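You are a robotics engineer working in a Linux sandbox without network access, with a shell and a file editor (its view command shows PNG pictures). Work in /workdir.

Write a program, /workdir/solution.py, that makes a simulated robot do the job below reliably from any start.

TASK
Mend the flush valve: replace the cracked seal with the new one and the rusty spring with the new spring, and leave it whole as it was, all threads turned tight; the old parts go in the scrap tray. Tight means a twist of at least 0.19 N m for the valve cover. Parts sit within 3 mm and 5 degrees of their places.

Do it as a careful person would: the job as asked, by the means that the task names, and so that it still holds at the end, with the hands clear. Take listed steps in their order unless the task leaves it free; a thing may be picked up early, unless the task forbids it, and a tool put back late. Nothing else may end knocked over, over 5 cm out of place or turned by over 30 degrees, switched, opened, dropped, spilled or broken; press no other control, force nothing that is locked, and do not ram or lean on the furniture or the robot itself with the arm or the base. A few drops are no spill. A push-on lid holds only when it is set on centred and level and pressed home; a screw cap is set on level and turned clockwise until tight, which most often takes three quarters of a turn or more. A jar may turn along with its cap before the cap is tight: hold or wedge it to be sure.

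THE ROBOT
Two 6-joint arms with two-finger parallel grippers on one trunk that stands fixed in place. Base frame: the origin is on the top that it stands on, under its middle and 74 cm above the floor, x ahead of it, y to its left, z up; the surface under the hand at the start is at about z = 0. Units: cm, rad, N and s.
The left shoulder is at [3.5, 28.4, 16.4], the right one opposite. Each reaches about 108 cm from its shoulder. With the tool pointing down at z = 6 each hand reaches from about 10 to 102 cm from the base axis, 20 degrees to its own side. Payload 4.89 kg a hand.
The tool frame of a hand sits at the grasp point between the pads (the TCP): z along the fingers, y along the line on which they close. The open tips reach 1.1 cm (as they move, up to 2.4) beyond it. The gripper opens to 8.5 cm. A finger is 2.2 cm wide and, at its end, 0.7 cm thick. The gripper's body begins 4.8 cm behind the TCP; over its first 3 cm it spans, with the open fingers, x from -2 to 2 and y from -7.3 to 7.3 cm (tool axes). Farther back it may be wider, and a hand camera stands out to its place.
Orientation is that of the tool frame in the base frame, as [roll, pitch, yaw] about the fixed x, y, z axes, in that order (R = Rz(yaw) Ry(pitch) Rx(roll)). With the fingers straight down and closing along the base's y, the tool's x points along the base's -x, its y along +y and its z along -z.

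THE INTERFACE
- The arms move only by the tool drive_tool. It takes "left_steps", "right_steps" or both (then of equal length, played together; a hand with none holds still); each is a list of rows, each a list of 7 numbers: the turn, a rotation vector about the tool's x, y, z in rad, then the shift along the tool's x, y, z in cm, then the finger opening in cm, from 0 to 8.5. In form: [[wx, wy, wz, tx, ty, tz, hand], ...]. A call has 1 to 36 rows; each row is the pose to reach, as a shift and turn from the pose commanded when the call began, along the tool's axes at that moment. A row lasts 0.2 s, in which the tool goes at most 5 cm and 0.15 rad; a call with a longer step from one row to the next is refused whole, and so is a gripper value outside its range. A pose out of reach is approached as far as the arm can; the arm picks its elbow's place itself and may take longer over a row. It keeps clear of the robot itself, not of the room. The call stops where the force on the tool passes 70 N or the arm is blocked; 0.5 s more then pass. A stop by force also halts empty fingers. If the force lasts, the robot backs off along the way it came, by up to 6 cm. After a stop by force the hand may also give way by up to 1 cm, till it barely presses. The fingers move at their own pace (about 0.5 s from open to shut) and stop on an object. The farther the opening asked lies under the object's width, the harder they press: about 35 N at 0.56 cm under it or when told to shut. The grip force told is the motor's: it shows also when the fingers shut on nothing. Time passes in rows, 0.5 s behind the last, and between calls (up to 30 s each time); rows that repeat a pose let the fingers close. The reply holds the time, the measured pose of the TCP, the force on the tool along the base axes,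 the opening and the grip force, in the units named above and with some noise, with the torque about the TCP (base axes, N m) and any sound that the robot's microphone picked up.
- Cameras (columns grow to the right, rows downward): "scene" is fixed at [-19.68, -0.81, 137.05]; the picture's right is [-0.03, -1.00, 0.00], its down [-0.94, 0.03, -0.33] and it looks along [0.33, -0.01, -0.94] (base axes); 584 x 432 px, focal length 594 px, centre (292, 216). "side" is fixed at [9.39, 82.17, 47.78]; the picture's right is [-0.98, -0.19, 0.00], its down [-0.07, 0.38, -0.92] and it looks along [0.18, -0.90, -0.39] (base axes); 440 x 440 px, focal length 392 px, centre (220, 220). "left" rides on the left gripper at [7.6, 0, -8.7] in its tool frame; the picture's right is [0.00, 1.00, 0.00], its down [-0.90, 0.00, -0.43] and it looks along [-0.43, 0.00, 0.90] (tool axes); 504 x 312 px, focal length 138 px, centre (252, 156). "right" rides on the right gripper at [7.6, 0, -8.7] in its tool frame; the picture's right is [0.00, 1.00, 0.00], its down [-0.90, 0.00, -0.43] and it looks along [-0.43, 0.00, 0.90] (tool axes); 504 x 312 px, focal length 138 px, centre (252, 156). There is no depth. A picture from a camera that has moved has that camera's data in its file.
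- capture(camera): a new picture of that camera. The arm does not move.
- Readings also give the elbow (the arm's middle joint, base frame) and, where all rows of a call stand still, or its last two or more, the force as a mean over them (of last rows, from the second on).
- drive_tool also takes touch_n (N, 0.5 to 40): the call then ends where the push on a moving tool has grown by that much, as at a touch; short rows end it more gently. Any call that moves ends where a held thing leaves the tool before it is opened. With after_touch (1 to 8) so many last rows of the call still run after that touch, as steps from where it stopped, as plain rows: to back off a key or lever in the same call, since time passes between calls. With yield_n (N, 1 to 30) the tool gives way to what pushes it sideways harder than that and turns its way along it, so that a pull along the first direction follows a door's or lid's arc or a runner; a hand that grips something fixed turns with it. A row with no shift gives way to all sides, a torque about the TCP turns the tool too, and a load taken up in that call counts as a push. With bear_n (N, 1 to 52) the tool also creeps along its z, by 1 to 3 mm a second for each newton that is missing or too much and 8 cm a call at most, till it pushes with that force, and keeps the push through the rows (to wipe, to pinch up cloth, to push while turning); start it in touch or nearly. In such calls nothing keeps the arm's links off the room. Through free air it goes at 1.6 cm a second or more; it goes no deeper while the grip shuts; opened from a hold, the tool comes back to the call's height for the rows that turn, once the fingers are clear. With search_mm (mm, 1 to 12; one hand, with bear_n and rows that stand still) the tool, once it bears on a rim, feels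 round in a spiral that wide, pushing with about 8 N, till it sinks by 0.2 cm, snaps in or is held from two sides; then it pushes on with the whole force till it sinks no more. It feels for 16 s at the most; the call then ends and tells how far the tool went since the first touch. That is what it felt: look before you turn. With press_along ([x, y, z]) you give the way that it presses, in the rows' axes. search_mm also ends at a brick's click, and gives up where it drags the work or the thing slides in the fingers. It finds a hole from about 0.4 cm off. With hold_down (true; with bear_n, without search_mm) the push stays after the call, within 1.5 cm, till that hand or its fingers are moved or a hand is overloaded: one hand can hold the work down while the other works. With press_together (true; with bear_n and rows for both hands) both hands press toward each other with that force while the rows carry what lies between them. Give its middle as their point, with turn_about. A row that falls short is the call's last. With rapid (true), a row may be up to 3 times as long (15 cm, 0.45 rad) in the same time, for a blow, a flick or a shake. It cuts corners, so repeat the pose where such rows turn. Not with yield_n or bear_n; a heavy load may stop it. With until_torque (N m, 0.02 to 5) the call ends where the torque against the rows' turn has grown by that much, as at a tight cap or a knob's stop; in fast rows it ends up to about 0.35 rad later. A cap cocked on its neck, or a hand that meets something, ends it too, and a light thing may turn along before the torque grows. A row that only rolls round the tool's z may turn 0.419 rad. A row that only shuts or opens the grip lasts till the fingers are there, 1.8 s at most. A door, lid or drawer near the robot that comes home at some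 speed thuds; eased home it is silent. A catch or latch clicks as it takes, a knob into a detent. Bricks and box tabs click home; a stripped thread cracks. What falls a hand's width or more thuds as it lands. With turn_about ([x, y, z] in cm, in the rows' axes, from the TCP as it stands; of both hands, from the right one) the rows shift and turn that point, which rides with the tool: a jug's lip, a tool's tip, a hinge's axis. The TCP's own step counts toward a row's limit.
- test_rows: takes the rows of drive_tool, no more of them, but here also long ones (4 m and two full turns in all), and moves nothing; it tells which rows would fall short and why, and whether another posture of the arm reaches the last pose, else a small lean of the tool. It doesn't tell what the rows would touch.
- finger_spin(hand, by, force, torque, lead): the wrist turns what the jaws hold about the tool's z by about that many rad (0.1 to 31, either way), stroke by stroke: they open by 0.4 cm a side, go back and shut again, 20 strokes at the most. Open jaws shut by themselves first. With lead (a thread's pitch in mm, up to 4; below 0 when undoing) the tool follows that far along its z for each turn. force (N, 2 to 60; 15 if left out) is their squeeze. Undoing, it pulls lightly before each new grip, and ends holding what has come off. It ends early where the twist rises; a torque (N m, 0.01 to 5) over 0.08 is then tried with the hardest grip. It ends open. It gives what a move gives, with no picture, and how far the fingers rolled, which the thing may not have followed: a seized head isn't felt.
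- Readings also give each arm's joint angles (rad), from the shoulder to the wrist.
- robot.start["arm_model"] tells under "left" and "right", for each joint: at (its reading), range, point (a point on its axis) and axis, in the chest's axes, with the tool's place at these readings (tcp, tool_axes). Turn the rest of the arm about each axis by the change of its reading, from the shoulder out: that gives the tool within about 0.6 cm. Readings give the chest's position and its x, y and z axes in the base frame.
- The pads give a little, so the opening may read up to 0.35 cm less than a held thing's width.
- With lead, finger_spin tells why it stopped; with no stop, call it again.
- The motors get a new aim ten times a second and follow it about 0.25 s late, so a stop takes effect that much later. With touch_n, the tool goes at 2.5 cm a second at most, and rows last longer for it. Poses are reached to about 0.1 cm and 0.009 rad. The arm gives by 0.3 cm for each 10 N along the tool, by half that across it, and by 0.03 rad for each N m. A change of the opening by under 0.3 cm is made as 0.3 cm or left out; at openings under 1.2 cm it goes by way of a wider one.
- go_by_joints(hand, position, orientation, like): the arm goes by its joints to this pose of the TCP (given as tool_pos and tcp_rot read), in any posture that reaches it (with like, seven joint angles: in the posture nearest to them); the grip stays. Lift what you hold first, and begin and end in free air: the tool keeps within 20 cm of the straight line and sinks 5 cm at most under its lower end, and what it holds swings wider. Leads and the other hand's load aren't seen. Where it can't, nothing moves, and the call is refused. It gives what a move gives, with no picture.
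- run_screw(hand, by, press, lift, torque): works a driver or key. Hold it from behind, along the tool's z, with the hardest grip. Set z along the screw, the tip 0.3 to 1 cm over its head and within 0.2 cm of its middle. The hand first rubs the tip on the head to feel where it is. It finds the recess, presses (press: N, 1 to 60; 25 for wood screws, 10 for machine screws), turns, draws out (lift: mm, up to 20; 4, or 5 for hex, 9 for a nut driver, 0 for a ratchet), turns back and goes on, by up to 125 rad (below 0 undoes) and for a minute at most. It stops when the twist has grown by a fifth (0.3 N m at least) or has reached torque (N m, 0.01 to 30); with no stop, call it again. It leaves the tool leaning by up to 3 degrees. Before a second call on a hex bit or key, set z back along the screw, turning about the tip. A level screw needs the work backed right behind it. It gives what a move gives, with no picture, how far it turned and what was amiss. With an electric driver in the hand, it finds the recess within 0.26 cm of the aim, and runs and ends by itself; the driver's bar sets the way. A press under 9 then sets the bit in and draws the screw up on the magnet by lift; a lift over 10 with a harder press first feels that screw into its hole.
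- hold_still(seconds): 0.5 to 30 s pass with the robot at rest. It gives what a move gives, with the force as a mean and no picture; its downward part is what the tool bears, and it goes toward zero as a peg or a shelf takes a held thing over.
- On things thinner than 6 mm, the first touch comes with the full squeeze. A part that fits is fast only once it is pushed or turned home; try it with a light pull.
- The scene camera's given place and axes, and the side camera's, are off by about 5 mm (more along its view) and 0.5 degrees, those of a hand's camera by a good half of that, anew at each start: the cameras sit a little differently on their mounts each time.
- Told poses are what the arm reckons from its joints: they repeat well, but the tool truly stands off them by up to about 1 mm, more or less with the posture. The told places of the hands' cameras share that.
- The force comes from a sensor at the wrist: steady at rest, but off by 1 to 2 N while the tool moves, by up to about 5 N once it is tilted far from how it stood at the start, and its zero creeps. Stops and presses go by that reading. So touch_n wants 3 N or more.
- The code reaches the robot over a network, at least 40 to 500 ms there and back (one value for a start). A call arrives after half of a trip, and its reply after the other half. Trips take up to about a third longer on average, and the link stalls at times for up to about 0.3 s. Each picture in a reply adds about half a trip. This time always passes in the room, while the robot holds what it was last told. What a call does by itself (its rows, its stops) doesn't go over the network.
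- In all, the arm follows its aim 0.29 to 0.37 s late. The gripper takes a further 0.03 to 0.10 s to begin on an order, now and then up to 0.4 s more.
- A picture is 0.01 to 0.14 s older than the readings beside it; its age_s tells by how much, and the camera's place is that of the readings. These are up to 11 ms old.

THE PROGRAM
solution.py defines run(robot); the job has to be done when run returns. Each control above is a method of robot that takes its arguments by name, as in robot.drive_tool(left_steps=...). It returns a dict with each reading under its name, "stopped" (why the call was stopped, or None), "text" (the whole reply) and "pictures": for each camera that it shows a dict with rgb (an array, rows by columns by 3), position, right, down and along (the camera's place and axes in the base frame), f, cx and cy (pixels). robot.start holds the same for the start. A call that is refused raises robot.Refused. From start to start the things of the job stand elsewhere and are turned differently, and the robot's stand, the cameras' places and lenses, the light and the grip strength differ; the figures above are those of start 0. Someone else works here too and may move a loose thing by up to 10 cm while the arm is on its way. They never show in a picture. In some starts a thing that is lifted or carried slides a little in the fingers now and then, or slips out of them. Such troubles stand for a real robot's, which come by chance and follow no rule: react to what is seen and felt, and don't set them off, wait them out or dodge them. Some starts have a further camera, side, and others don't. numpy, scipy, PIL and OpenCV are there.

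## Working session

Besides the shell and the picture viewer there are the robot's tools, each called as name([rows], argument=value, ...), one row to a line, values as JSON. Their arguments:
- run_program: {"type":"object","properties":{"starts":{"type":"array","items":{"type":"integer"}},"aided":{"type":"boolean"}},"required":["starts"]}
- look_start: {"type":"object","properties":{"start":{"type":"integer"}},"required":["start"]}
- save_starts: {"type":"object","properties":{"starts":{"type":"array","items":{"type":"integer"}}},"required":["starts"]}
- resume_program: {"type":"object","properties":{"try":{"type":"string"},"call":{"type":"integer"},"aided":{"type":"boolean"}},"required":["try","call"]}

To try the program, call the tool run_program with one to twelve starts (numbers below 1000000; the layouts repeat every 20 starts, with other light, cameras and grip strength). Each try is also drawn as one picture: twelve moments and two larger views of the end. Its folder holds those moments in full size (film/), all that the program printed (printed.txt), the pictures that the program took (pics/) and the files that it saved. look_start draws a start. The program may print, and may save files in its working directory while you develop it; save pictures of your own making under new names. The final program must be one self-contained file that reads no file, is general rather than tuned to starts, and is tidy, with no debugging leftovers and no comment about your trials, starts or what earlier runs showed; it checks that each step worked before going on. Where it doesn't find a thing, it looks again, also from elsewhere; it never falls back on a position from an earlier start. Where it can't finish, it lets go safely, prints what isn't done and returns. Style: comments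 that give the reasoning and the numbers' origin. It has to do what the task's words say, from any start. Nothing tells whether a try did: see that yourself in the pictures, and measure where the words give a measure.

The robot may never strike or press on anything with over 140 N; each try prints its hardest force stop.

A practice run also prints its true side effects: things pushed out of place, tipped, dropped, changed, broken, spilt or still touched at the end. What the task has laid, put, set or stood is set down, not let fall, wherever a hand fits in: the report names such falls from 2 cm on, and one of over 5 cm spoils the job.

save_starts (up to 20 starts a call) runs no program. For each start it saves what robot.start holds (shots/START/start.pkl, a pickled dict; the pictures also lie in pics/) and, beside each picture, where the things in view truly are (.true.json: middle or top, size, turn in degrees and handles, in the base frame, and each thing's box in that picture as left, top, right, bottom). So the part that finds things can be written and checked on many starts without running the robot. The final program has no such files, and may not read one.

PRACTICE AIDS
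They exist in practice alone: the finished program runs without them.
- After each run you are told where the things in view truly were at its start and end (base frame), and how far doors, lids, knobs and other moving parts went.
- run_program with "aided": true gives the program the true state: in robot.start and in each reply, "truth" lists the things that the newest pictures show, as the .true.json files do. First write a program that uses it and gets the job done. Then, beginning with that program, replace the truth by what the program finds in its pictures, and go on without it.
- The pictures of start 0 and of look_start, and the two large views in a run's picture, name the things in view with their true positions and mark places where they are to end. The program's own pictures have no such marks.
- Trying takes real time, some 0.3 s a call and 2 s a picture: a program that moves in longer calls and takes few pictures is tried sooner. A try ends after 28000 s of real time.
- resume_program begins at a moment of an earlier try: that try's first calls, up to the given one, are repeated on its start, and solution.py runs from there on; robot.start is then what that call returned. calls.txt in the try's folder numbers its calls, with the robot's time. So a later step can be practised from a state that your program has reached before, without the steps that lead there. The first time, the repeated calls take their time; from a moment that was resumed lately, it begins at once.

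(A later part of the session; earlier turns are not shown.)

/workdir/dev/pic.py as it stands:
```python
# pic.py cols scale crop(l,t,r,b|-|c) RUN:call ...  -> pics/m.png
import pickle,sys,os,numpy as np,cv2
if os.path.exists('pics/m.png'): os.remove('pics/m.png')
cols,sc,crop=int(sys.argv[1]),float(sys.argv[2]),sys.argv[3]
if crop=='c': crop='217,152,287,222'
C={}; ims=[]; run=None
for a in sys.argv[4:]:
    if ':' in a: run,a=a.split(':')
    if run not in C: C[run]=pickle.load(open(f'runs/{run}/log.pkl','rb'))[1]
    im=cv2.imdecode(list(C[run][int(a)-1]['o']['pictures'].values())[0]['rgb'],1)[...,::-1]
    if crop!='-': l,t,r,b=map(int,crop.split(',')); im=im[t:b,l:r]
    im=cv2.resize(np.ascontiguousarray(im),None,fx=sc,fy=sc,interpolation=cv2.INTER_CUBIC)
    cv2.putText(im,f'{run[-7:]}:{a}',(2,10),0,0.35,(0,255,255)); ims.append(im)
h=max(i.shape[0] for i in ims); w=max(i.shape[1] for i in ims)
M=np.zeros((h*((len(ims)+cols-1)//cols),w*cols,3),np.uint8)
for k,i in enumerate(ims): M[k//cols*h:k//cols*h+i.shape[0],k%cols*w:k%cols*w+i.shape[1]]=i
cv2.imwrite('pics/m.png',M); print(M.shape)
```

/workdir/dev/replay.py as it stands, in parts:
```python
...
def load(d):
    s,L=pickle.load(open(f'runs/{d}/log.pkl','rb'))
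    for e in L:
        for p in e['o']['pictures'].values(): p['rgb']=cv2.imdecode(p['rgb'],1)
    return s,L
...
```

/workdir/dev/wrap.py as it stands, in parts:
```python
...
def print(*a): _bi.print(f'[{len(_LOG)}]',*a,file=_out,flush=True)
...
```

```bash
cd /workdir && python dev/show.py 025_start1007 50 99 "valve cover" | cut -c1-230; python dev/show.py 025_start1007 180 200 "new seal" | cut -c1-200; python dev/pic.py 2 1.2 - 025_start1007:188 192
```

```text
50 79s grip/set_fingers  (24.27 -9.99 14.21) y0.89 F(-0.2 -0.2 0.3) T(0.02 -0.09 0.04) g 5.6 32.3   valve cov(24.3 -10.0 11.8)-146
51 83s unscrew/roll  (24.25 -9.99 14.39) y0.41 F(0.0 -1.8 1.3) T(0.09 0.03 -0.05) g 5.6 33.0   valve cov(24.3 -10.0 12.0)-173
52 84s release/set_fingers  (24.25 -9.99 14.39) y0.41 F(0.5 -0.3 0.0) T(0.05 0.08 -0.02) g 6.91 0.0   valve cov(24.3 -10.0 12.0)-173
53 88s regrip_cover/roll  (24.25 -10.02 14.42) y0.89 F(0.4 -0.2 0.4) T(0.03 0.06 0.01) g 6.91 0.0   valve cov(24.3 -10.0 12.0)-173
54 90s grip/set_fingers  (24.26 -10.02 14.43) y0.89 F(0.2 -0.3 0.7) T(0.11 0.19 -0.03) g 5.57 32.3   valve cov(24.3 -10.0 12.0)-174
55 94s unscrew/roll  (24.24 -9.98 14.50) y0.41 F(0.1 -0.1 0.3) T(0.03 0.00 -0.01) g 5.57 32.6   valve cov(24.3 -10.0 12.1)159
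56 95s unscrew/plumb touch_n=8 (24.25 -9.99 15.33) y0.41 F(0.4 -1.7 1.7) T(0.21 0.19 -0.06) g 5.57 32.5   valve cov(24.3 -10.0 12.1)158
57 97s take_off/plumb touch_n=15 (24.25 -9.99 15.35) y0.41 F(0.2 0.0 0.6) T(0.06 0.10 -0.02) g 5.57 31.8 STOP row 3: touch  valve cov(24.3 -10.0 12.1)158
58 98s back_off/plumb touch_n=12 (24.24 -9.99 15.37) y0.41 F(-0.4 0.1 0.4) T(-0.09 -0.01 0.01) g 5.57 32.0 STOP row 3: touch  valve cov(24.3 -10.0 12.1)157
59 99s back_off/plumb touch_n=6 (24.24 -9.99 15.37) y0.41 F(-0.6 -0.3 1.4) T(0.00 -0.04 0.01) g 5.57 31.9 STOP row 3: touch  valve cov(24.3 -10.0 12.1)157
60 100s release/set_fingers  (24.24 -9.99 15.36) y0.41 F(0.0 -0.3 0.6) T(0.04 -0.01 -0.01) g 6.88 0.0   valve cov(24.3 -10.0 12.1)157
61 101s back_off/plumb  (24.23 -10.01 22.49) y0.41 F(0.2 0.0 0.1) T(-0.02 0.02 0.00) g 6.88 0.0   valve cov(24.3 -10.0 12.1)157
63 104s approach/move  (24.31 -10.04 26.84) y-0.52 F(0.3 0.0 0.4) T(0.02 0.07 0.00) g 6.88 0.2   valve cov(24.3 -10.0 12.1)157
64 105s settle/set_fingers  (24.31 -10.04 26.83) y-0.52 F(0.0 -0.2 0.1) T(0.05 0.02 -0.01) g 6.88 0.0   valve cov(24.3 -10.0 12.1)157
65 capture right attempt/take_off/grip_on_stem/look valve cov(24.3 -10.0 12.1)157
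66 111s grip_on_stem/move touch_n=6 (24.26 -9.99 14.51) y-0.52 F(0.0 -0.1 0.3) T(0.00 0.01 0.01) g 6.88 0.0   valve cov(24.3 -10.0 12.1)157
67 113s grip/set_fingers  (24.27 -9.97 14.54) y-0.52 F(-0.2 -0.9 0.7) T(0.25 -0.08 -0.01) g 5.57 32.7   valve cov(24.3 -10.0 12.1)157
70 115s unscrew/plumb touch_n=8 (24.28 -9.97 14.54) y-0.52 F(0.0 -0.3 0.5) T(0.01 0.08 -0.01) g 5.57 32.5 STOP row 4: touch  valve cov(24.3 -10.0 12.1)157
71 116s unscrew/plumb  (24.27 -9.97 14.54) y-0.52 F(0.2 0.0 0.4) T(0.03 0.03 -0.01) g 5.57 32.8   valve cov(24.3 -10.0 12.1)157
72 117s release/set_fingers  (24.27 -9.97 14.53) y-0.52 F(-0.1 -0.4 0.2) T(0.04 -0.02 0.00) g 6.91 0.1   valve cov(24.3 -10.0 12.1)157
73 120s regrip_cover/roll  (24.28 -9.99 14.51) y0.96 F(0.1 -0.5 0.2) T(0.07 0.06 -0.01) g 6.91 0.1   valve cov(24.3 -10.0 12.1)157
74 122s grip/set_fingers  (24.28 -9.99 14.52) y0.96 F(0.0 -0.1 0.1) T(0.03 0.05 0.00) g 5.47 32.5   valve cov(24.3 -10.0 12.1)157
75 126s unscrew/roll  (24.33 -9.96 14.54) y0.48 F(0.3 -0.3 -0.2) T(0.02 0.02 0.01) g 5.47 32.8   valve cov(24.3 -10.0 12.1)130
76 128s unscrew/plumb touch_n=8 (24.34 -9.98 15.26) y0.48 F(0.2 -0.5 -1.8) T(0.07 0.02 0.00) g 5.47 32.7   valve cov(24.3 -10.0 12.8)130
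77 130s take_off/plumb touch_n=15 (24.30 -9.99 19.89) y0.48 F(0.1 -0.2 0.0) T(0.03 0.03 -0.01) g 0.0 26.2 STOP row 10: the held thing left the tool  valve cov(24.3 -10.0 12.1)131
78 131s release/set_fingers  (24.30 -9.99 19.86) y0.48 F(0.3 -0.3 0.0) T(0.03 0.05 -0.02) g 6.96 0.1   valve cov(24.3 -10.0 12.1)131
79 132s back_off/plumb  (24.28 -10.01 22.53) y0.48 F(0.1 -0.3 -0.2) T(0.05 0.05 0.00) g 6.96 0.0   valve cov(24.3 -10.0 12.1)131
81 136s approach/move  (24.31 -10.00 26.89) y-0.52 F(0.2 -0.2 -0.5) T(0.01 0.04 0.01) g 6.96 0.1   valve cov(24.3 -10.0 12.1)131
82 137s settle/set_fingers  (24.31 -10.00 26.89) y-0.52 F(0.1 -0.1 -0.3) T(-0.01 0.03 0.01) g 6.96 0.0   valve cov(24.3 -10.0 12.1)131
83 capture right attempt/take_off/grip_on_stem/look valve cov(24.3 -10.0 12.1)131
84 143s grip_on_stem/move touch_n=6 (24.28 -10.00 14.43) y-0.52 F(0.5 -0.6 0.5) T(0.09 0.08 0.01) g 6.96 0.1   valve cov(24.3 -10.0 12.1)131
85 145s grip/set_fingers  (24.30 -9.96 14.46) y-0.52 F(3.5 3.6 0.3) T(-0.04 0.19 0.01) g 5.57 32.5   valve cov(24.3 -10.0 12.1)131
88 146s unscrew/plumb touch_n=8 (24.29 -9.98 14.46) y-0.52 F(0.1 -1.0 0.3) T(0.04 0.13 0.01) g 5.57 32.8 STOP row 4: touch  valve cov(24.3 -10.0 12.1)131
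89 147s unscrew/plumb  (24.28 -9.98 14.46) y-0.52 F(0.7 0.0 0.3) T(0.05 0.08 0.00) g 5.57 32.4   valve cov(24.3 -10.0 12.1)131
90 148s release/set_fingers  (24.28 -9.98 14.46) y-0.52 F(0.3 -0.5 0.1) T(0.08 0.06 0.00) g 6.91 0.1   valve cov(24.3 -10.0 12.1)131
91 152s regrip_cover/roll  (24.29 -10.01 14.42) y0.96 F(0.3 -0.2 0.5) T(0.01 0.06 0.00) g 6.91 0.0   valve cov(24.3 -10.0 12.1)131
92 153s grip/set_fingers  (24.28 -10.01 14.43) y0.96 F(0.3 -0.4 0.5) T(0.05 0.05 0.02) g 5.47 33.2   valve cov(24.3 -10.0 12.1)131
93 157s unscrew/roll  (24.26 -10.00 14.43) y0.47 F(0.6 0.1 0.3) T(0.04 0.11 0.03) g 5.47 32.7   valve cov(24.3 -10.0 12.1)103
94 159s unscrew/plumb touch_n=8 (24.28 -10.02 15.30) y0.48 F(0.2 -0.3 -2.1) T(0.02 0.04 -0.01) g 5.47 32.3   valve cov(24.3 -10.0 12.9)103
95 164s take_off/plumb touch_n=15 (24.23 -10.01 25.57) y0.48 F(0.5 -0.7 -2.3) T(0.09 0.08 0.01) g 5.47 32.6   valve cov(24.2 -10.0 23.2)103
97 169s approach/move  (39.01 1.01 10.53) y-0.52 F(0.5 -0.2 -1.6) T(0.02 0.08 0.02) g 5.47 32.5   valve cov(39.0 1.0 8.2)46
98 173s lower_onto/plumb touch_n=3.5 (39.04 1.03 6.54) y-0.52 F(0.4 -0.4 -1.5) T(0.06 0.07 0.01) g 5.47 32.5 STOP row 17: touch  valve cov(39.0 1.0 4.2)46
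99 174s release/set_fingers  (39.04 1.03 6.55) y-0.52 F(0.6 -0.5 0.4) T(0.07 0.09 0.02) g 6.91 0.1   valve cov(39.1 1.0 4.2)46
180 332s pick_up/move touch_n=4 (21.73 -20.89 2.65) y2.36 F(-1.9 -0.5 1.4) T(-0.02 -0.33 -0.17) g 5.25 0.1   new seal(21.3 -20.4 0.5)22
181 334s grip/set_fingers  (21.74 -20.89 2.67) y2.35 F(-2.4 -1.0 2.1) T(-0.03 -0.30 -0.18) g 3.71 33.1   new seal(21.2 -20.4 0.5)22
182 335s pick_up/move  (23.08 -22.24 5.15) y2.36 F(-2.2 -0.2 1.1) T(-0.07 -0.32 -0.19) g 3.71 33.0   new seal(22.6 -21.7 3.0)22
184 338s approach/move  (23.15 -20.76 25.68) y2.78 F(-2.8 -0.7 1.3) T(0.02 -0.47 -0.18) g 0.0 24.2 STOP row 10: the held thing left the tool {'heard': 'thud'} new seal(18.9 -17.5 2.0)164
185 339s release/set_fingers  (23.15 -20.76 25.68) y2.78 F(-2.7 -0.9 1.4) T(0.05 -0.47 -0.19) g 5.15 0.0   new seal(18.1 -17.3 1.9)164
186 340s back_off/move  (23.14 -20.76 25.68) y2.78 F(-3.0 -1.0 1.2) T(0.06 -0.48 -0.21) g 5.15 0.0   new seal(18.1 -17.3 1.9)164
188 343s approach/move  (30.11 -20.55 25.29) y-3.14 F(0.7 -0.5 0.2) T(0.06 0.13 0.00) g 8.51 0.0   new seal(18.1 -17.3 1.9)164
189 344s settle/set_fingers  (30.13 -20.53 25.32) y-3.14 F(0.8 -0.7 0.1) T(0.09 0.15 0.01) g 8.51 0.1   new seal(18.1 -17.3 1.9)164
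190 capture right attempt/fetch/locate/leads/look_down/look new seal(18.1 -17.3 1.9)164
193 351s approach/move  (17.34 -17.08 13.47) y-0.00 F(3.9 1.1 0.6) T(-0.09 0.53 -0.06) g 8.51 0.0   new seal(18.1 -17.3 1.9)164
194 352s settle/set_fingers  (17.35 -17.08 13.44) y-0.00 F(3.7 1.0 0.7) T(-0.09 0.52 -0.05) g 8.51 0.1   new seal(18.1 -17.3 1.9)164
195 capture right attempt/fetch/locate/look_down/look new seal(18.1 -17.3 1.9)164
196 354s back_off/move  (17.35 -17.08 13.44) y-0.00 F(4.0 1.0 0.7) T(-0.09 0.56 -0.05) g 8.51 0.0   new seal(18.1 -17.3 1.9)164
198 361s approach/move  (49.97 -28.61 44.44) y3.14 F(0.5 -0.6 0.5) T(0.08 0.09 0.01) g 8.51 0.1   new seal(18.1 -17.3 1.9)164
199 363s rest/move  (23.98 -28.67 66.40) y-3.14 F(0.6 -0.8 0.0) T(0.10 0.11 0.01) g 8.51 0.0   new seal(18.1 -17.3 1.9)164
200 366s change_arms/move  (50.04 28.61 44.42) y-3.14 F(-1.4 -0.6 0.6) T(0.06 -0.22 0.02) g 8.51 0.2   new seal(18.1 -17.3 1.9)164Traceback (most recent call last):
  File "/workdir/dev/pic.py", line 10, in <module>
    im=cv2.imdecode(list(C[run][int(a)-1]['o']['pictures'].values())[0]['rgb'],1)[...,::-1]
                    ~~~~~~~~~~~~~~~~~~~~~~~~~~~~~~~~~~~~~~~~~~~~~~~~^^^
IndexError: list index out of range
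```

```bash
cd /workdir && python dev/pic.py 2 1.2 - 025_start1007:190 195; python dev/show.py 025_start1007 31 50 "valve cover" | cut -c1-200; cat dev/fake2.py; cat dev/replay.py
```

```text
(374, 1210, 3)
31 41s release/set_fingers  (18.99 4.04 2.51) y2.36 F(0.4 -0.1 0.3) T(0.02 0.06 0.02) g 4.83 0.1   valve cov(24.3 -10.0 11.5)-90
33 44s approach/move  (24.27 -10.08 26.84) y2.10 F(-0.2 0.0 0.1) T(0.00 -0.01 0.01) g 6.91 0.0   valve cov(24.3 -10.0 11.5)-90
34 45s settle/set_fingers  (24.27 -10.07 26.85) y2.10 F(-0.2 0.0 0.4) T(-0.01 -0.01 0.00) g 6.91 0.1   valve cov(24.3 -10.0 11.5)-90
35 capture right attempt/take_off/grip_on_stem/look valve cov(24.3 -10.0 11.5)-90
36 52s grip_on_stem/move touch_n=6 (24.27 -9.98 13.85) y2.10 F(0.0 -0.4 0.7) T(0.07 0.03 0.00) g 6.91 0.0   valve cov(24.3 -10.0 11.5)-90
37 53s grip/set_fingers  (24.29 -9.96 13.88) y2.09 F(0.6 0.3 0.7) T(0.00 0.10 -0.01) g 5.52 33.0   valve cov(24.3 -10.0 11.5)-90
40 55s release/set_fingers  (24.29 -9.97 13.87) y2.09 F(0.2 -0.3 0.8) T(0.07 0.04 0.01) g 6.88 0.1   valve cov(24.3 -10.0 11.5)-90
41 56s regrip_cover/roll  (24.31 -9.97 13.86) y0.89 F(0.1 -0.4 0.4) T(0.08 0.01 0.02) g 6.88 0.1   valve cov(24.3 -10.0 11.5)-90
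42 58s grip/set_fingers  (24.30 -9.96 13.87) y0.89 F(0.0 -0.3 0.6) T(0.07 -0.01 0.02) g 5.6 32.7   valve cov(24.3 -10.0 11.5)-90
43 62s unscrew/roll  (24.33 -9.96 14.06) y0.41 F(0.1 0.2 0.2) T(0.06 -0.06 -0.05) g 5.6 32.7   valve cov(24.3 -10.0 11.6)-118
44 63s release/set_fingers  (24.33 -9.96 14.06) y0.41 F(-0.1 -0.3 -0.3) T(0.08 -0.01 -0.01) g 6.96 0.0   valve cov(24.3 -10.0 11.6)-118
45 67s regrip_cover/roll  (24.35 -9.97 14.03) y0.89 F(-0.1 -0.3 0.5) T(0.03 0.01 -0.02) g 6.96 0.1   valve cov(24.3 -10.0 11.6)-118
46 68s grip/set_fingers  (24.33 -9.95 14.04) y0.89 F(1.8 3.1 0.3) T(0.05 0.00 0.00) g 5.6 32.8   valve cov(24.3 -10.0 11.6)-118
47 72s unscrew/roll  (24.32 -9.95 14.23) y0.41 F(0.7 0.6 0.0) T(0.01 0.09 -0.06) g 5.6 32.5   valve cov(24.3 -10.0 11.8)-146
48 73s release/set_fingers  (24.28 -10.00 14.22) y0.41 F(0.0 -0.2 0.1) T(0.04 0.04 0.00) g 6.96 0.1   valve cov(24.3 -10.0 11.8)-146
49 77s regrip_cover/roll  (24.30 -10.03 14.19) y0.89 F(0.0 -0.6 0.3) T(0.08 0.03 0.00) g 6.96 0.1   valve cov(24.3 -10.0 11.8)-146
50 79s grip/set_fingers  (24.27 -9.99 14.21) y0.89 F(-0.2 -0.2 0.3) T(0.02 -0.09 0.04) g 5.6 32.3   valve cov(24.3 -10.0 11.8)-146
# Randomised dry runs: parts are moved by up to 10 cm, places are noisy.
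import sys
exec(open('dev/fake.py').read().split("if __name__")[0])
import builtins,traceback
cv2.setNumThreads(1)
Arm.learn=lambda *a:None
Job.survey=lambda s:s.rest(s.idle); Job.examine=lambda *a:None; Job.fit_cover=lambda s:s.arm.release('stem')
Job.gauge=None
og=Arm.grip
def grip(s,p,pl):
    global CUR; CUR=lambda:p; og(s,p,pl)
Arm.grip=grip
def loc(s,p):
    b=s.bench
    if p.name in moved:
        moved.remove(p.name)
        for _ in range(100):
            q=p.place+heading(rng.uniform(0,6.3))*rng.uniform(4,10)
            if min(x.level_distance(q) for x in b.solids(p))>p.width/2+0.3: msgs.append(f'M {p.name[:9]} {np.round(q[:2]).astype(int)}'); p.place=q; break
    s.look_down(p.place,25,p.lean); p.place[2]=b.floor(p.place); b.bare|=BARE
Job.locate=loc
find_circle=lambda v,g,*a:(g+np.r_[rng.normal(0,0.05,2),0],1)
cache={}
for seed in range(int(sys.argv[1]),int(sys.argv[2])):
    k=seed%20; rng=np.random.default_rng(seed)
    T={t['name']:t for t in json.load(open(f'shots/{k}/pics/000_scene.true.json'))['things']}
    r=Fake(k); j=Job(r); b=j.bench; t0=time.time()
    V=[View(r.start['pictures']['scene'])]+[a.view(r.start['pictures'][a.side]) for a in(j.arm,j.idle)]
    if k not in cache: cache[k]=find_leaflet(V)
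    N=lambda s:np.r_[rng.normal(0,s,2),0]
    b.leaflet=cache[k] and (cache[k][0]+N(0.7),cache[k][1]); b.valve=(at_height(T['valve cover']['centre'],0)+N(0.1),np.pi/2); b.tray=(at_height(T['scrap']['top'],0)+N(0.5),np.pi/2); b.pipe_sides=[-1 if k!=16 else 1]
    for v in V: b.bare|=mat(v.tones(b.ground))&v.shows(b.ground)
    BARE=b.bare.copy()
    for p in(j.new_seal,j.new_spring): p.place=at_height(T[p.name]['centre'],0)+N(0.15); p.sure=True
    for a in(j.arm,j.idle): a.stems=(b.valve[0],)*2
    j.arm.wall_behind=j.idle.wall_behind=not b.leaflet or b.leaflet[0][0]<6
    if k==16: j.arm,j.idle=j.idle,j.arm
    Arm.look=lambda s:V[0]; Bench.review=lambda *a:None; find_rectangle=lambda *a:b.tray
    moved=[p.name for p in b.parts if rng.random()<0.4 and seed>=20]
    msgs=[]; print=lambda *a:msgs.append(str(a[0]))
    try: j.mend(); j.stand_down()
    except (GiveUp,Setback) as e: msgs.append('Setback GIVEUP '+str(e))
    except Exception: msgs.append('Setback '+traceback.format_exc())
    print=builtins.print
    bad=[i for i,m in enumerate(msgs) if 'Setback' in m]
    print(seed,len(j.steps),'t',round(r.o['time_s']),'cpu',round(time.time()-t0),[m.replace('Setback: the ','') for i,m in enumerate(msgs) if i in bad or (m[:2]=='M ' and i+1 in bad)][:7],flush=True)
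# Replays a try's logged replies into the current source, to debug the perception and planning offline.
import pickle,glob,sys
exec(''.join(open(f).read() for f in sorted(glob.glob('src/*.py'))))
np.set_printoptions(precision=2,suppress=True,linewidth=200)
class End(Exception): pass
def load(d):
    s,L=pickle.load(open(f'runs/{d}/log.pkl','rb'))
    for e in L:
        for p in e['o']['pictures'].values(): p['rgb']=cv2.imdecode(p['rgb'],1)
    return s,L
class Replay:
    class Refused(Exception): pass
    def __init__(s,d): s.start,s.L=load(d); s.k=0
    def __getattr__(s,n):
        def call(**kw):
            while n!='test_rows' and s.k<len(s.L) and s.L[s.k]['n']=='test_rows': s.k+=1
            if s.k>=len(s.L): raise End('log ends')
            if n=='test_rows' and s.L[s.k]['n']!=n: return dict(text='')
            e=s.L[s.k]; s.k+=1
            if e['n']!=n: raise End(f'diverged at {s.k}: {n} vs {e["n"]}')
            return dict(e['o'],text=' '.join(e['o']))
        return call
if __name__=='__main__':
    r=Replay(sys.argv[1])
    try: run(r)
    except End as e: print(e)
```

View /workdir/pics/m.png

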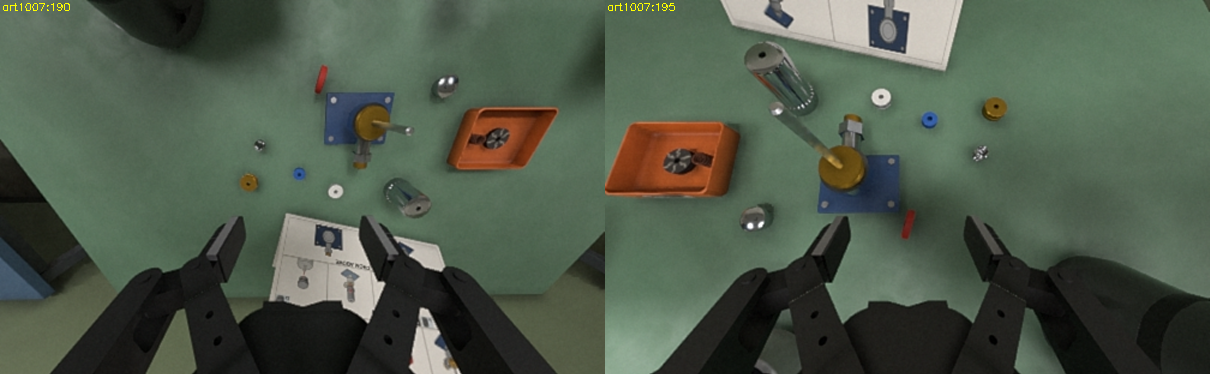

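```bash
cd /workdir && cat dev/fake.py | sed -n 1,60p; cat dev/x4.py; nproc
```

```text
# A kinematic stand-in for the robot, to catch slips in the planning code without spending simulator time.
import pickle,json,time,sys,glob
exec(''.join(open(f).read() for f in sorted(glob.glob('src/*.py'))))
CUR=lambda:j.steps[0][0]
class Fake:
    class Refused(Exception): pass
    def __init__(s,k):
        s.start=pickle.load(open(f'shots/{k}/start.pkl','rb')); s.o={a:b for a,b in s.start.items()}; s.n=0
    def drive_tool(s,**kw):
        side='left' if 'left_steps' in kw else 'right'; rows=np.array(kw[side+'_steps']); assert len(rows)<=36
        d=np.diff(np.vstack([np.zeros(7),rows]),axis=0); assert np.linalg.norm(d[:,3:6],axis=1).max()<=5
        Rs=Rotation.from_rotvec(np.vstack([np.zeros(3),rows[:,:3]])); w=(Rs[:-1].inv()*Rs[1:]).as_rotvec()
        assert np.linalg.norm(w,axis=1).max()<=(0.419 if abs(w[:,:2]).max()<1e-6 else 0.15)
        R=Rotation.from_euler('xyz',s.o[side+'_tcp_rot']); o=dict(s.o)
        o[side+'_tool_pos']=s.o[side+'_tool_pos']+R.apply(rows[-1,3:6]); o[side+'_tcp_rot']=(R*Rs[-1]).as_euler('xyz')
        o[side+'_finger_gap']=rows[-1,6] or CUR().width; o['time_s']+=0.2*len(rows)+0.7; s.n+=1
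        fn=[sys._getframe(i).f_code.co_name for i in range(1,6)]
        o[side+'_tool_pos']=o[side+'_tool_pos']+[0,0,0.6*(kw.get('touch_n')==7)]
        o['stopped']='touch' if ('lower_onto' in fn or (kw.get('touch_n')==4 and 'fit_button' in fn) or 'until_torque' in kw) else None
        o[side+'_torque']=[0,0,0.5*(rows[-1,6]==0)]; s.o=o; return o
    def test_rows(s,**kw): assert len(list(kw.values())[0])<=36; return dict(text='')
if __name__=='__main__':
  for k in map(int,sys.argv[1:]):
    T={t['name']:t for t in json.load(open(f'shots/{k}/pics/000_scene.true.json'))['things']}
    r=Fake(k); j=Job(r); b=j.bench; t0=time.time()
    V=[View(r.start['pictures']['scene'])]+[a.view(r.start['pictures'][a.side]) for a in(j.arm,j.idle)]
    b.leaflet=find_leaflet(V); b.valve=(at_height(T['valve cover']['centre'],0),np.pi/2); b.tray=(at_height(T['scrap']['top'],0),np.pi/2); b.pipe_sides=[-1 if k!=16 else 1]
    for v in V: b.bare|=mat(v.tones(b.ground))&v.shows(b.ground)
    for p in(j.new_seal,j.new_spring): p.place=at_height(T[p.name]['centre'],0); p.sure=True
    for a in(j.arm,j.idle): a.stems=(b.valve[0],)*2
    j.arm.wall_behind=j.idle.wall_behind=not b.leaflet or b.leaflet[0][0]<6
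    if k==16: j.arm,j.idle=j.idle,j.arm
    Arm.look=lambda s:V[0]; Arm.learn=lambda *a:None; Bench.review=lambda *a:None
    Job.survey=lambda s:s.rest(s.idle); Job.locate=lambda s,p:s.look_down(p.place,25,p.lean) and p.place.__setitem__(2,b.floor(p.place)); Job.examine=lambda *a:None
    find_rectangle=lambda *a:b.tray; find_circle=lambda v,g,*a:(g,1)
    msgs=[]; _p=print; print=lambda *a:msgs.append(str(a[0]))
    parks=[]; rel=Arm.release
    def rr(s,w,*a):
        if w=='bench': parks.append(np.round(s.load_place()[:2]).astype(int).tolist())
        rel(s,w,*a)
    Arm.release=rr
    Job.fit_cover=lambda s:s.arm.release('stem')
    try: j.mend(); j.stand_down()
    except (GiveUp,Setback) as e: msgs.append('Setback GIVEUP '+str(e))
    Arm.release=rel; print=_p
    print(k,j.arm.wall_behind,len(j.steps),'t',round(r.o['time_s']),'calls',r.n,'cpu',round(time.time()-t0),parks,[m for m in msgs if 'Setback' in m])

# dev only: lets go of chosen parts in mid-carry, to exercise the recovery
_PLAN={(10,-21):[('rusty spring',0),('new spring',0)],(10,-23):[('valve cover',0)],(35,-27):[('push button',0),('push button',1)],
       (20,-23):[('cracked seal',0),('strainer',1)],(10,10):[('valve cover',1)],(24,-17):[('spring retainer',0),('new seal',0),('piston',1)],
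       (22,-12):[('new spring',0),('push button',1)],(39,-17):[('rusty spring',0),('valve cover',1)],(13,-15):[('strainer',0),('cracked seal',0),('spring retainer',1)]}
_move=Arm.move; _cnt={}
def _mv(self,*poses,**kw):
    T={t['name']:t for t in self.robot.start['truth']}; plan=_PLAN.get(tuple(np.round(T['new seal']['centre'][:2]).astype(int)),[])
    if self.load and _sys._getframe(1).f_code.co_name=='approach' and apart(poses[0],poses[-1])>8:
        n=_cnt[self.load.name]=_cnt.get(self.load.name,-1)+1
        if (self.load.name,n) in plan:
            mid=0.5*poses[0]+0.5*poses[-2]; _move(self,poses[0]); start=self.pose; start[3]=mid[3]-wrap(mid[3]-start[3])
            path=between(start,mid,3.5,TURN_STEP)+between(mid,poses[-2],3.5,TURN_STEP)[:2]; self.opening=WIDE; print('DROP',self.load.name,np.round(mid,1))
            self.send(self.rows_for(path,[0]*(len(path)-3)+[WIDE]*3)); self.set_fingers(0.0)
    return _move(self,*poses,**kw)
Arm.move=_mv
2
```

```bash
cd /workdir && cat > dev/falls.py <<'E'
# where things that left the fingers ended up, in aided tries
import pickle,sys,numpy as np
from multiprocessing import Pool
def one(d):
    try: s,L=pickle.load(open(d+'/log.pkl','rb'))
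    except Exception as e: return []
    if 'truth' not in s: return []
    T={t['name']:t for t in s['truth']}
    if 'valve cover' not in T: return []
    c=np.array(T['valve cover']['centre'][:2]); out=[]
    for k,e in enumerate(L):
        if 'left the tool' in (e['o'].get('stopped') or ''):
            sd='left' if 'left_steps' in e['kw'] else 'right'
            j=k-1
            while not L[j]['o'].get('truth'): j-=1
            p=np.array(L[j]['o'][sd+'_tool_pos']); th=[t for t in L[j]['o']['truth'] if 'centre' in t]
            t0=min(th,key=lambda t:np.linalg.norm(t['centre']-p)); n=t0['name']
            seen=[t for x in L[k:k+9] for t in x['o'].get('truth',[]) if t['name']==n]
            q=np.array(e['o'][sd+'_tool_pos'])
            out.append(f"{d[5:]} {k+1} {n:15s} {e['st'][-3]}/{e['st'][-2]} from {np.round(t0['centre'][:2]-c).astype(int)} z{t0['centre'][2]:.0f} stop {np.round(q[:2]-c).astype(int)} z{q[2]:.0f} -> "+(f"{np.round(seen[-1]['centre'][:2]-c,1)} z{seen[-1]['centre'][2]} tilt {seen[-1]['tilt']}" if seen else '?'))
    return out
if __name__=='__main__':
    with Pool(6) as p:
        for r in p.imap(one,sys.argv[1:]):
            for l in r: print(l)
E
timeout 550 python dev/falls.py runs/0[012]*
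```

```text
multiprocessing.pool.RemoteTraceback: 
"""
Traceback (most recent call last):
  File "/workdir/dev/falls.py", line 16, in one
    p=np.array(L[j]['o'][sd+'_tool_pos']); th=[t for t in L[j]['o']['truth'] if 'centre' in t]
               ~~~~~~~~~^^^^^^^^^^^^^^^^
KeyError: 'right_tool_pos'
"""

The above exception was the direct cause of the following exception:

Traceback (most recent call last):
  File "/workdir/dev/falls.py", line 24, in <module>
    for r in p.imap(one,sys.argv[1:]):
             ~~~~~~^^^^^^^^^^^^^^^^^^
KeyError: 'right_tool_pos'
```

```bash
cd /workdir && sed -i "s/while not L\[j\]\['o'\].get('truth'): j-=1/while j>0 and not (L[j]['o'].get('truth') and sd+'_tool_pos' in L[j]['o']): j-=1/; s/Pool(6)/Pool(2)/; s#{e\['st'\]\[-3\]}/{e\['st'\]\[-2\]}#{'/'.join(e.get('st',[])[-3:-1])}#" dev/falls.py && timeout 550 python dev/falls.py runs/0[012]*
```

```text
013_start7 194 piston          go_over_stem/approach from [-10  21] z1 stop [-10  21] z23 -> [-14.6  32.6] z0.7 tilt 0
013_start7 242 piston          go_over_stem/approach from [-15  33] z1 stop [-10  21] z29 -> [-12.1  26.6] z0.7 tilt 0
017_start14 125 piston          attempt/take_off from [0 0] z10 stop [0 0] z19 -> [0.  0.1] z10.2 tilt 0
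017_start14 636 piston          park/tip_over from [16  9] z1 stop [16  8] z5 -> [15.8  9.1] z0.7 tilt 0
017_start14 720 piston          fetch/pick_up from [15  9] z2 stop [15  9] z7 -> [15.2  8.8] z1.8 tilt 90
018_start14 554 cracked seal    approach/_mv from [ 4 27] z6 stop [  0 -15] z29 -> [ 10.8 -61.6] z1.9 tilt 90
019_start55 207 piston          approach/_mv from [  3 -14] z4 stop [ 2 -8] z26 -> [ 2.  -9.3] z0.7 tilt 0
020_start30 30 push button     park/lower_onto from [  0 -14] z5 stop [  0 -14] z4 -> [ -0.1 -20.4] z1.6 tilt 74
020_start30 382 push button     attempt/fit_button from [0 0] z18 stop [0 0] z22 -> [0.1 0.1] z18.9 tilt 0
021_start48 146 new seal        go_over_stem/approach from [  3 -14] z3 stop [  2 -10] z26 -> [ 0.9 -6.2] z1.3 tilt 155
021_start66 81 rusty spring    go/approach from [0 0] z20 stop [13 21] z15 -> [11.9 21.3] z1.0 tilt 0
021_start72 284 valve cover     go/approach from [  8 -25] z9 stop [  8 -25] z28 -> [ 14.6 -26.4] z2.8 tilt 90
021_start72 310 valve cover     park/tip_over from [ 12 -21] z3 stop [ 13 -21] z8 -> [ 11.7 -21. ] z2.7 tilt 90
025_start1007 77 valve cover     attempt/take_off from [0 0] z13 stop [0 0] z20 -> [0. 0.] z12.1 tilt 0
025_start1007 184 new seal        go_over_stem/approach from [ -2 -12] z3 stop [ -1 -11] z26 -> [-6.2 -7.3] z1.9 tilt 90
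```

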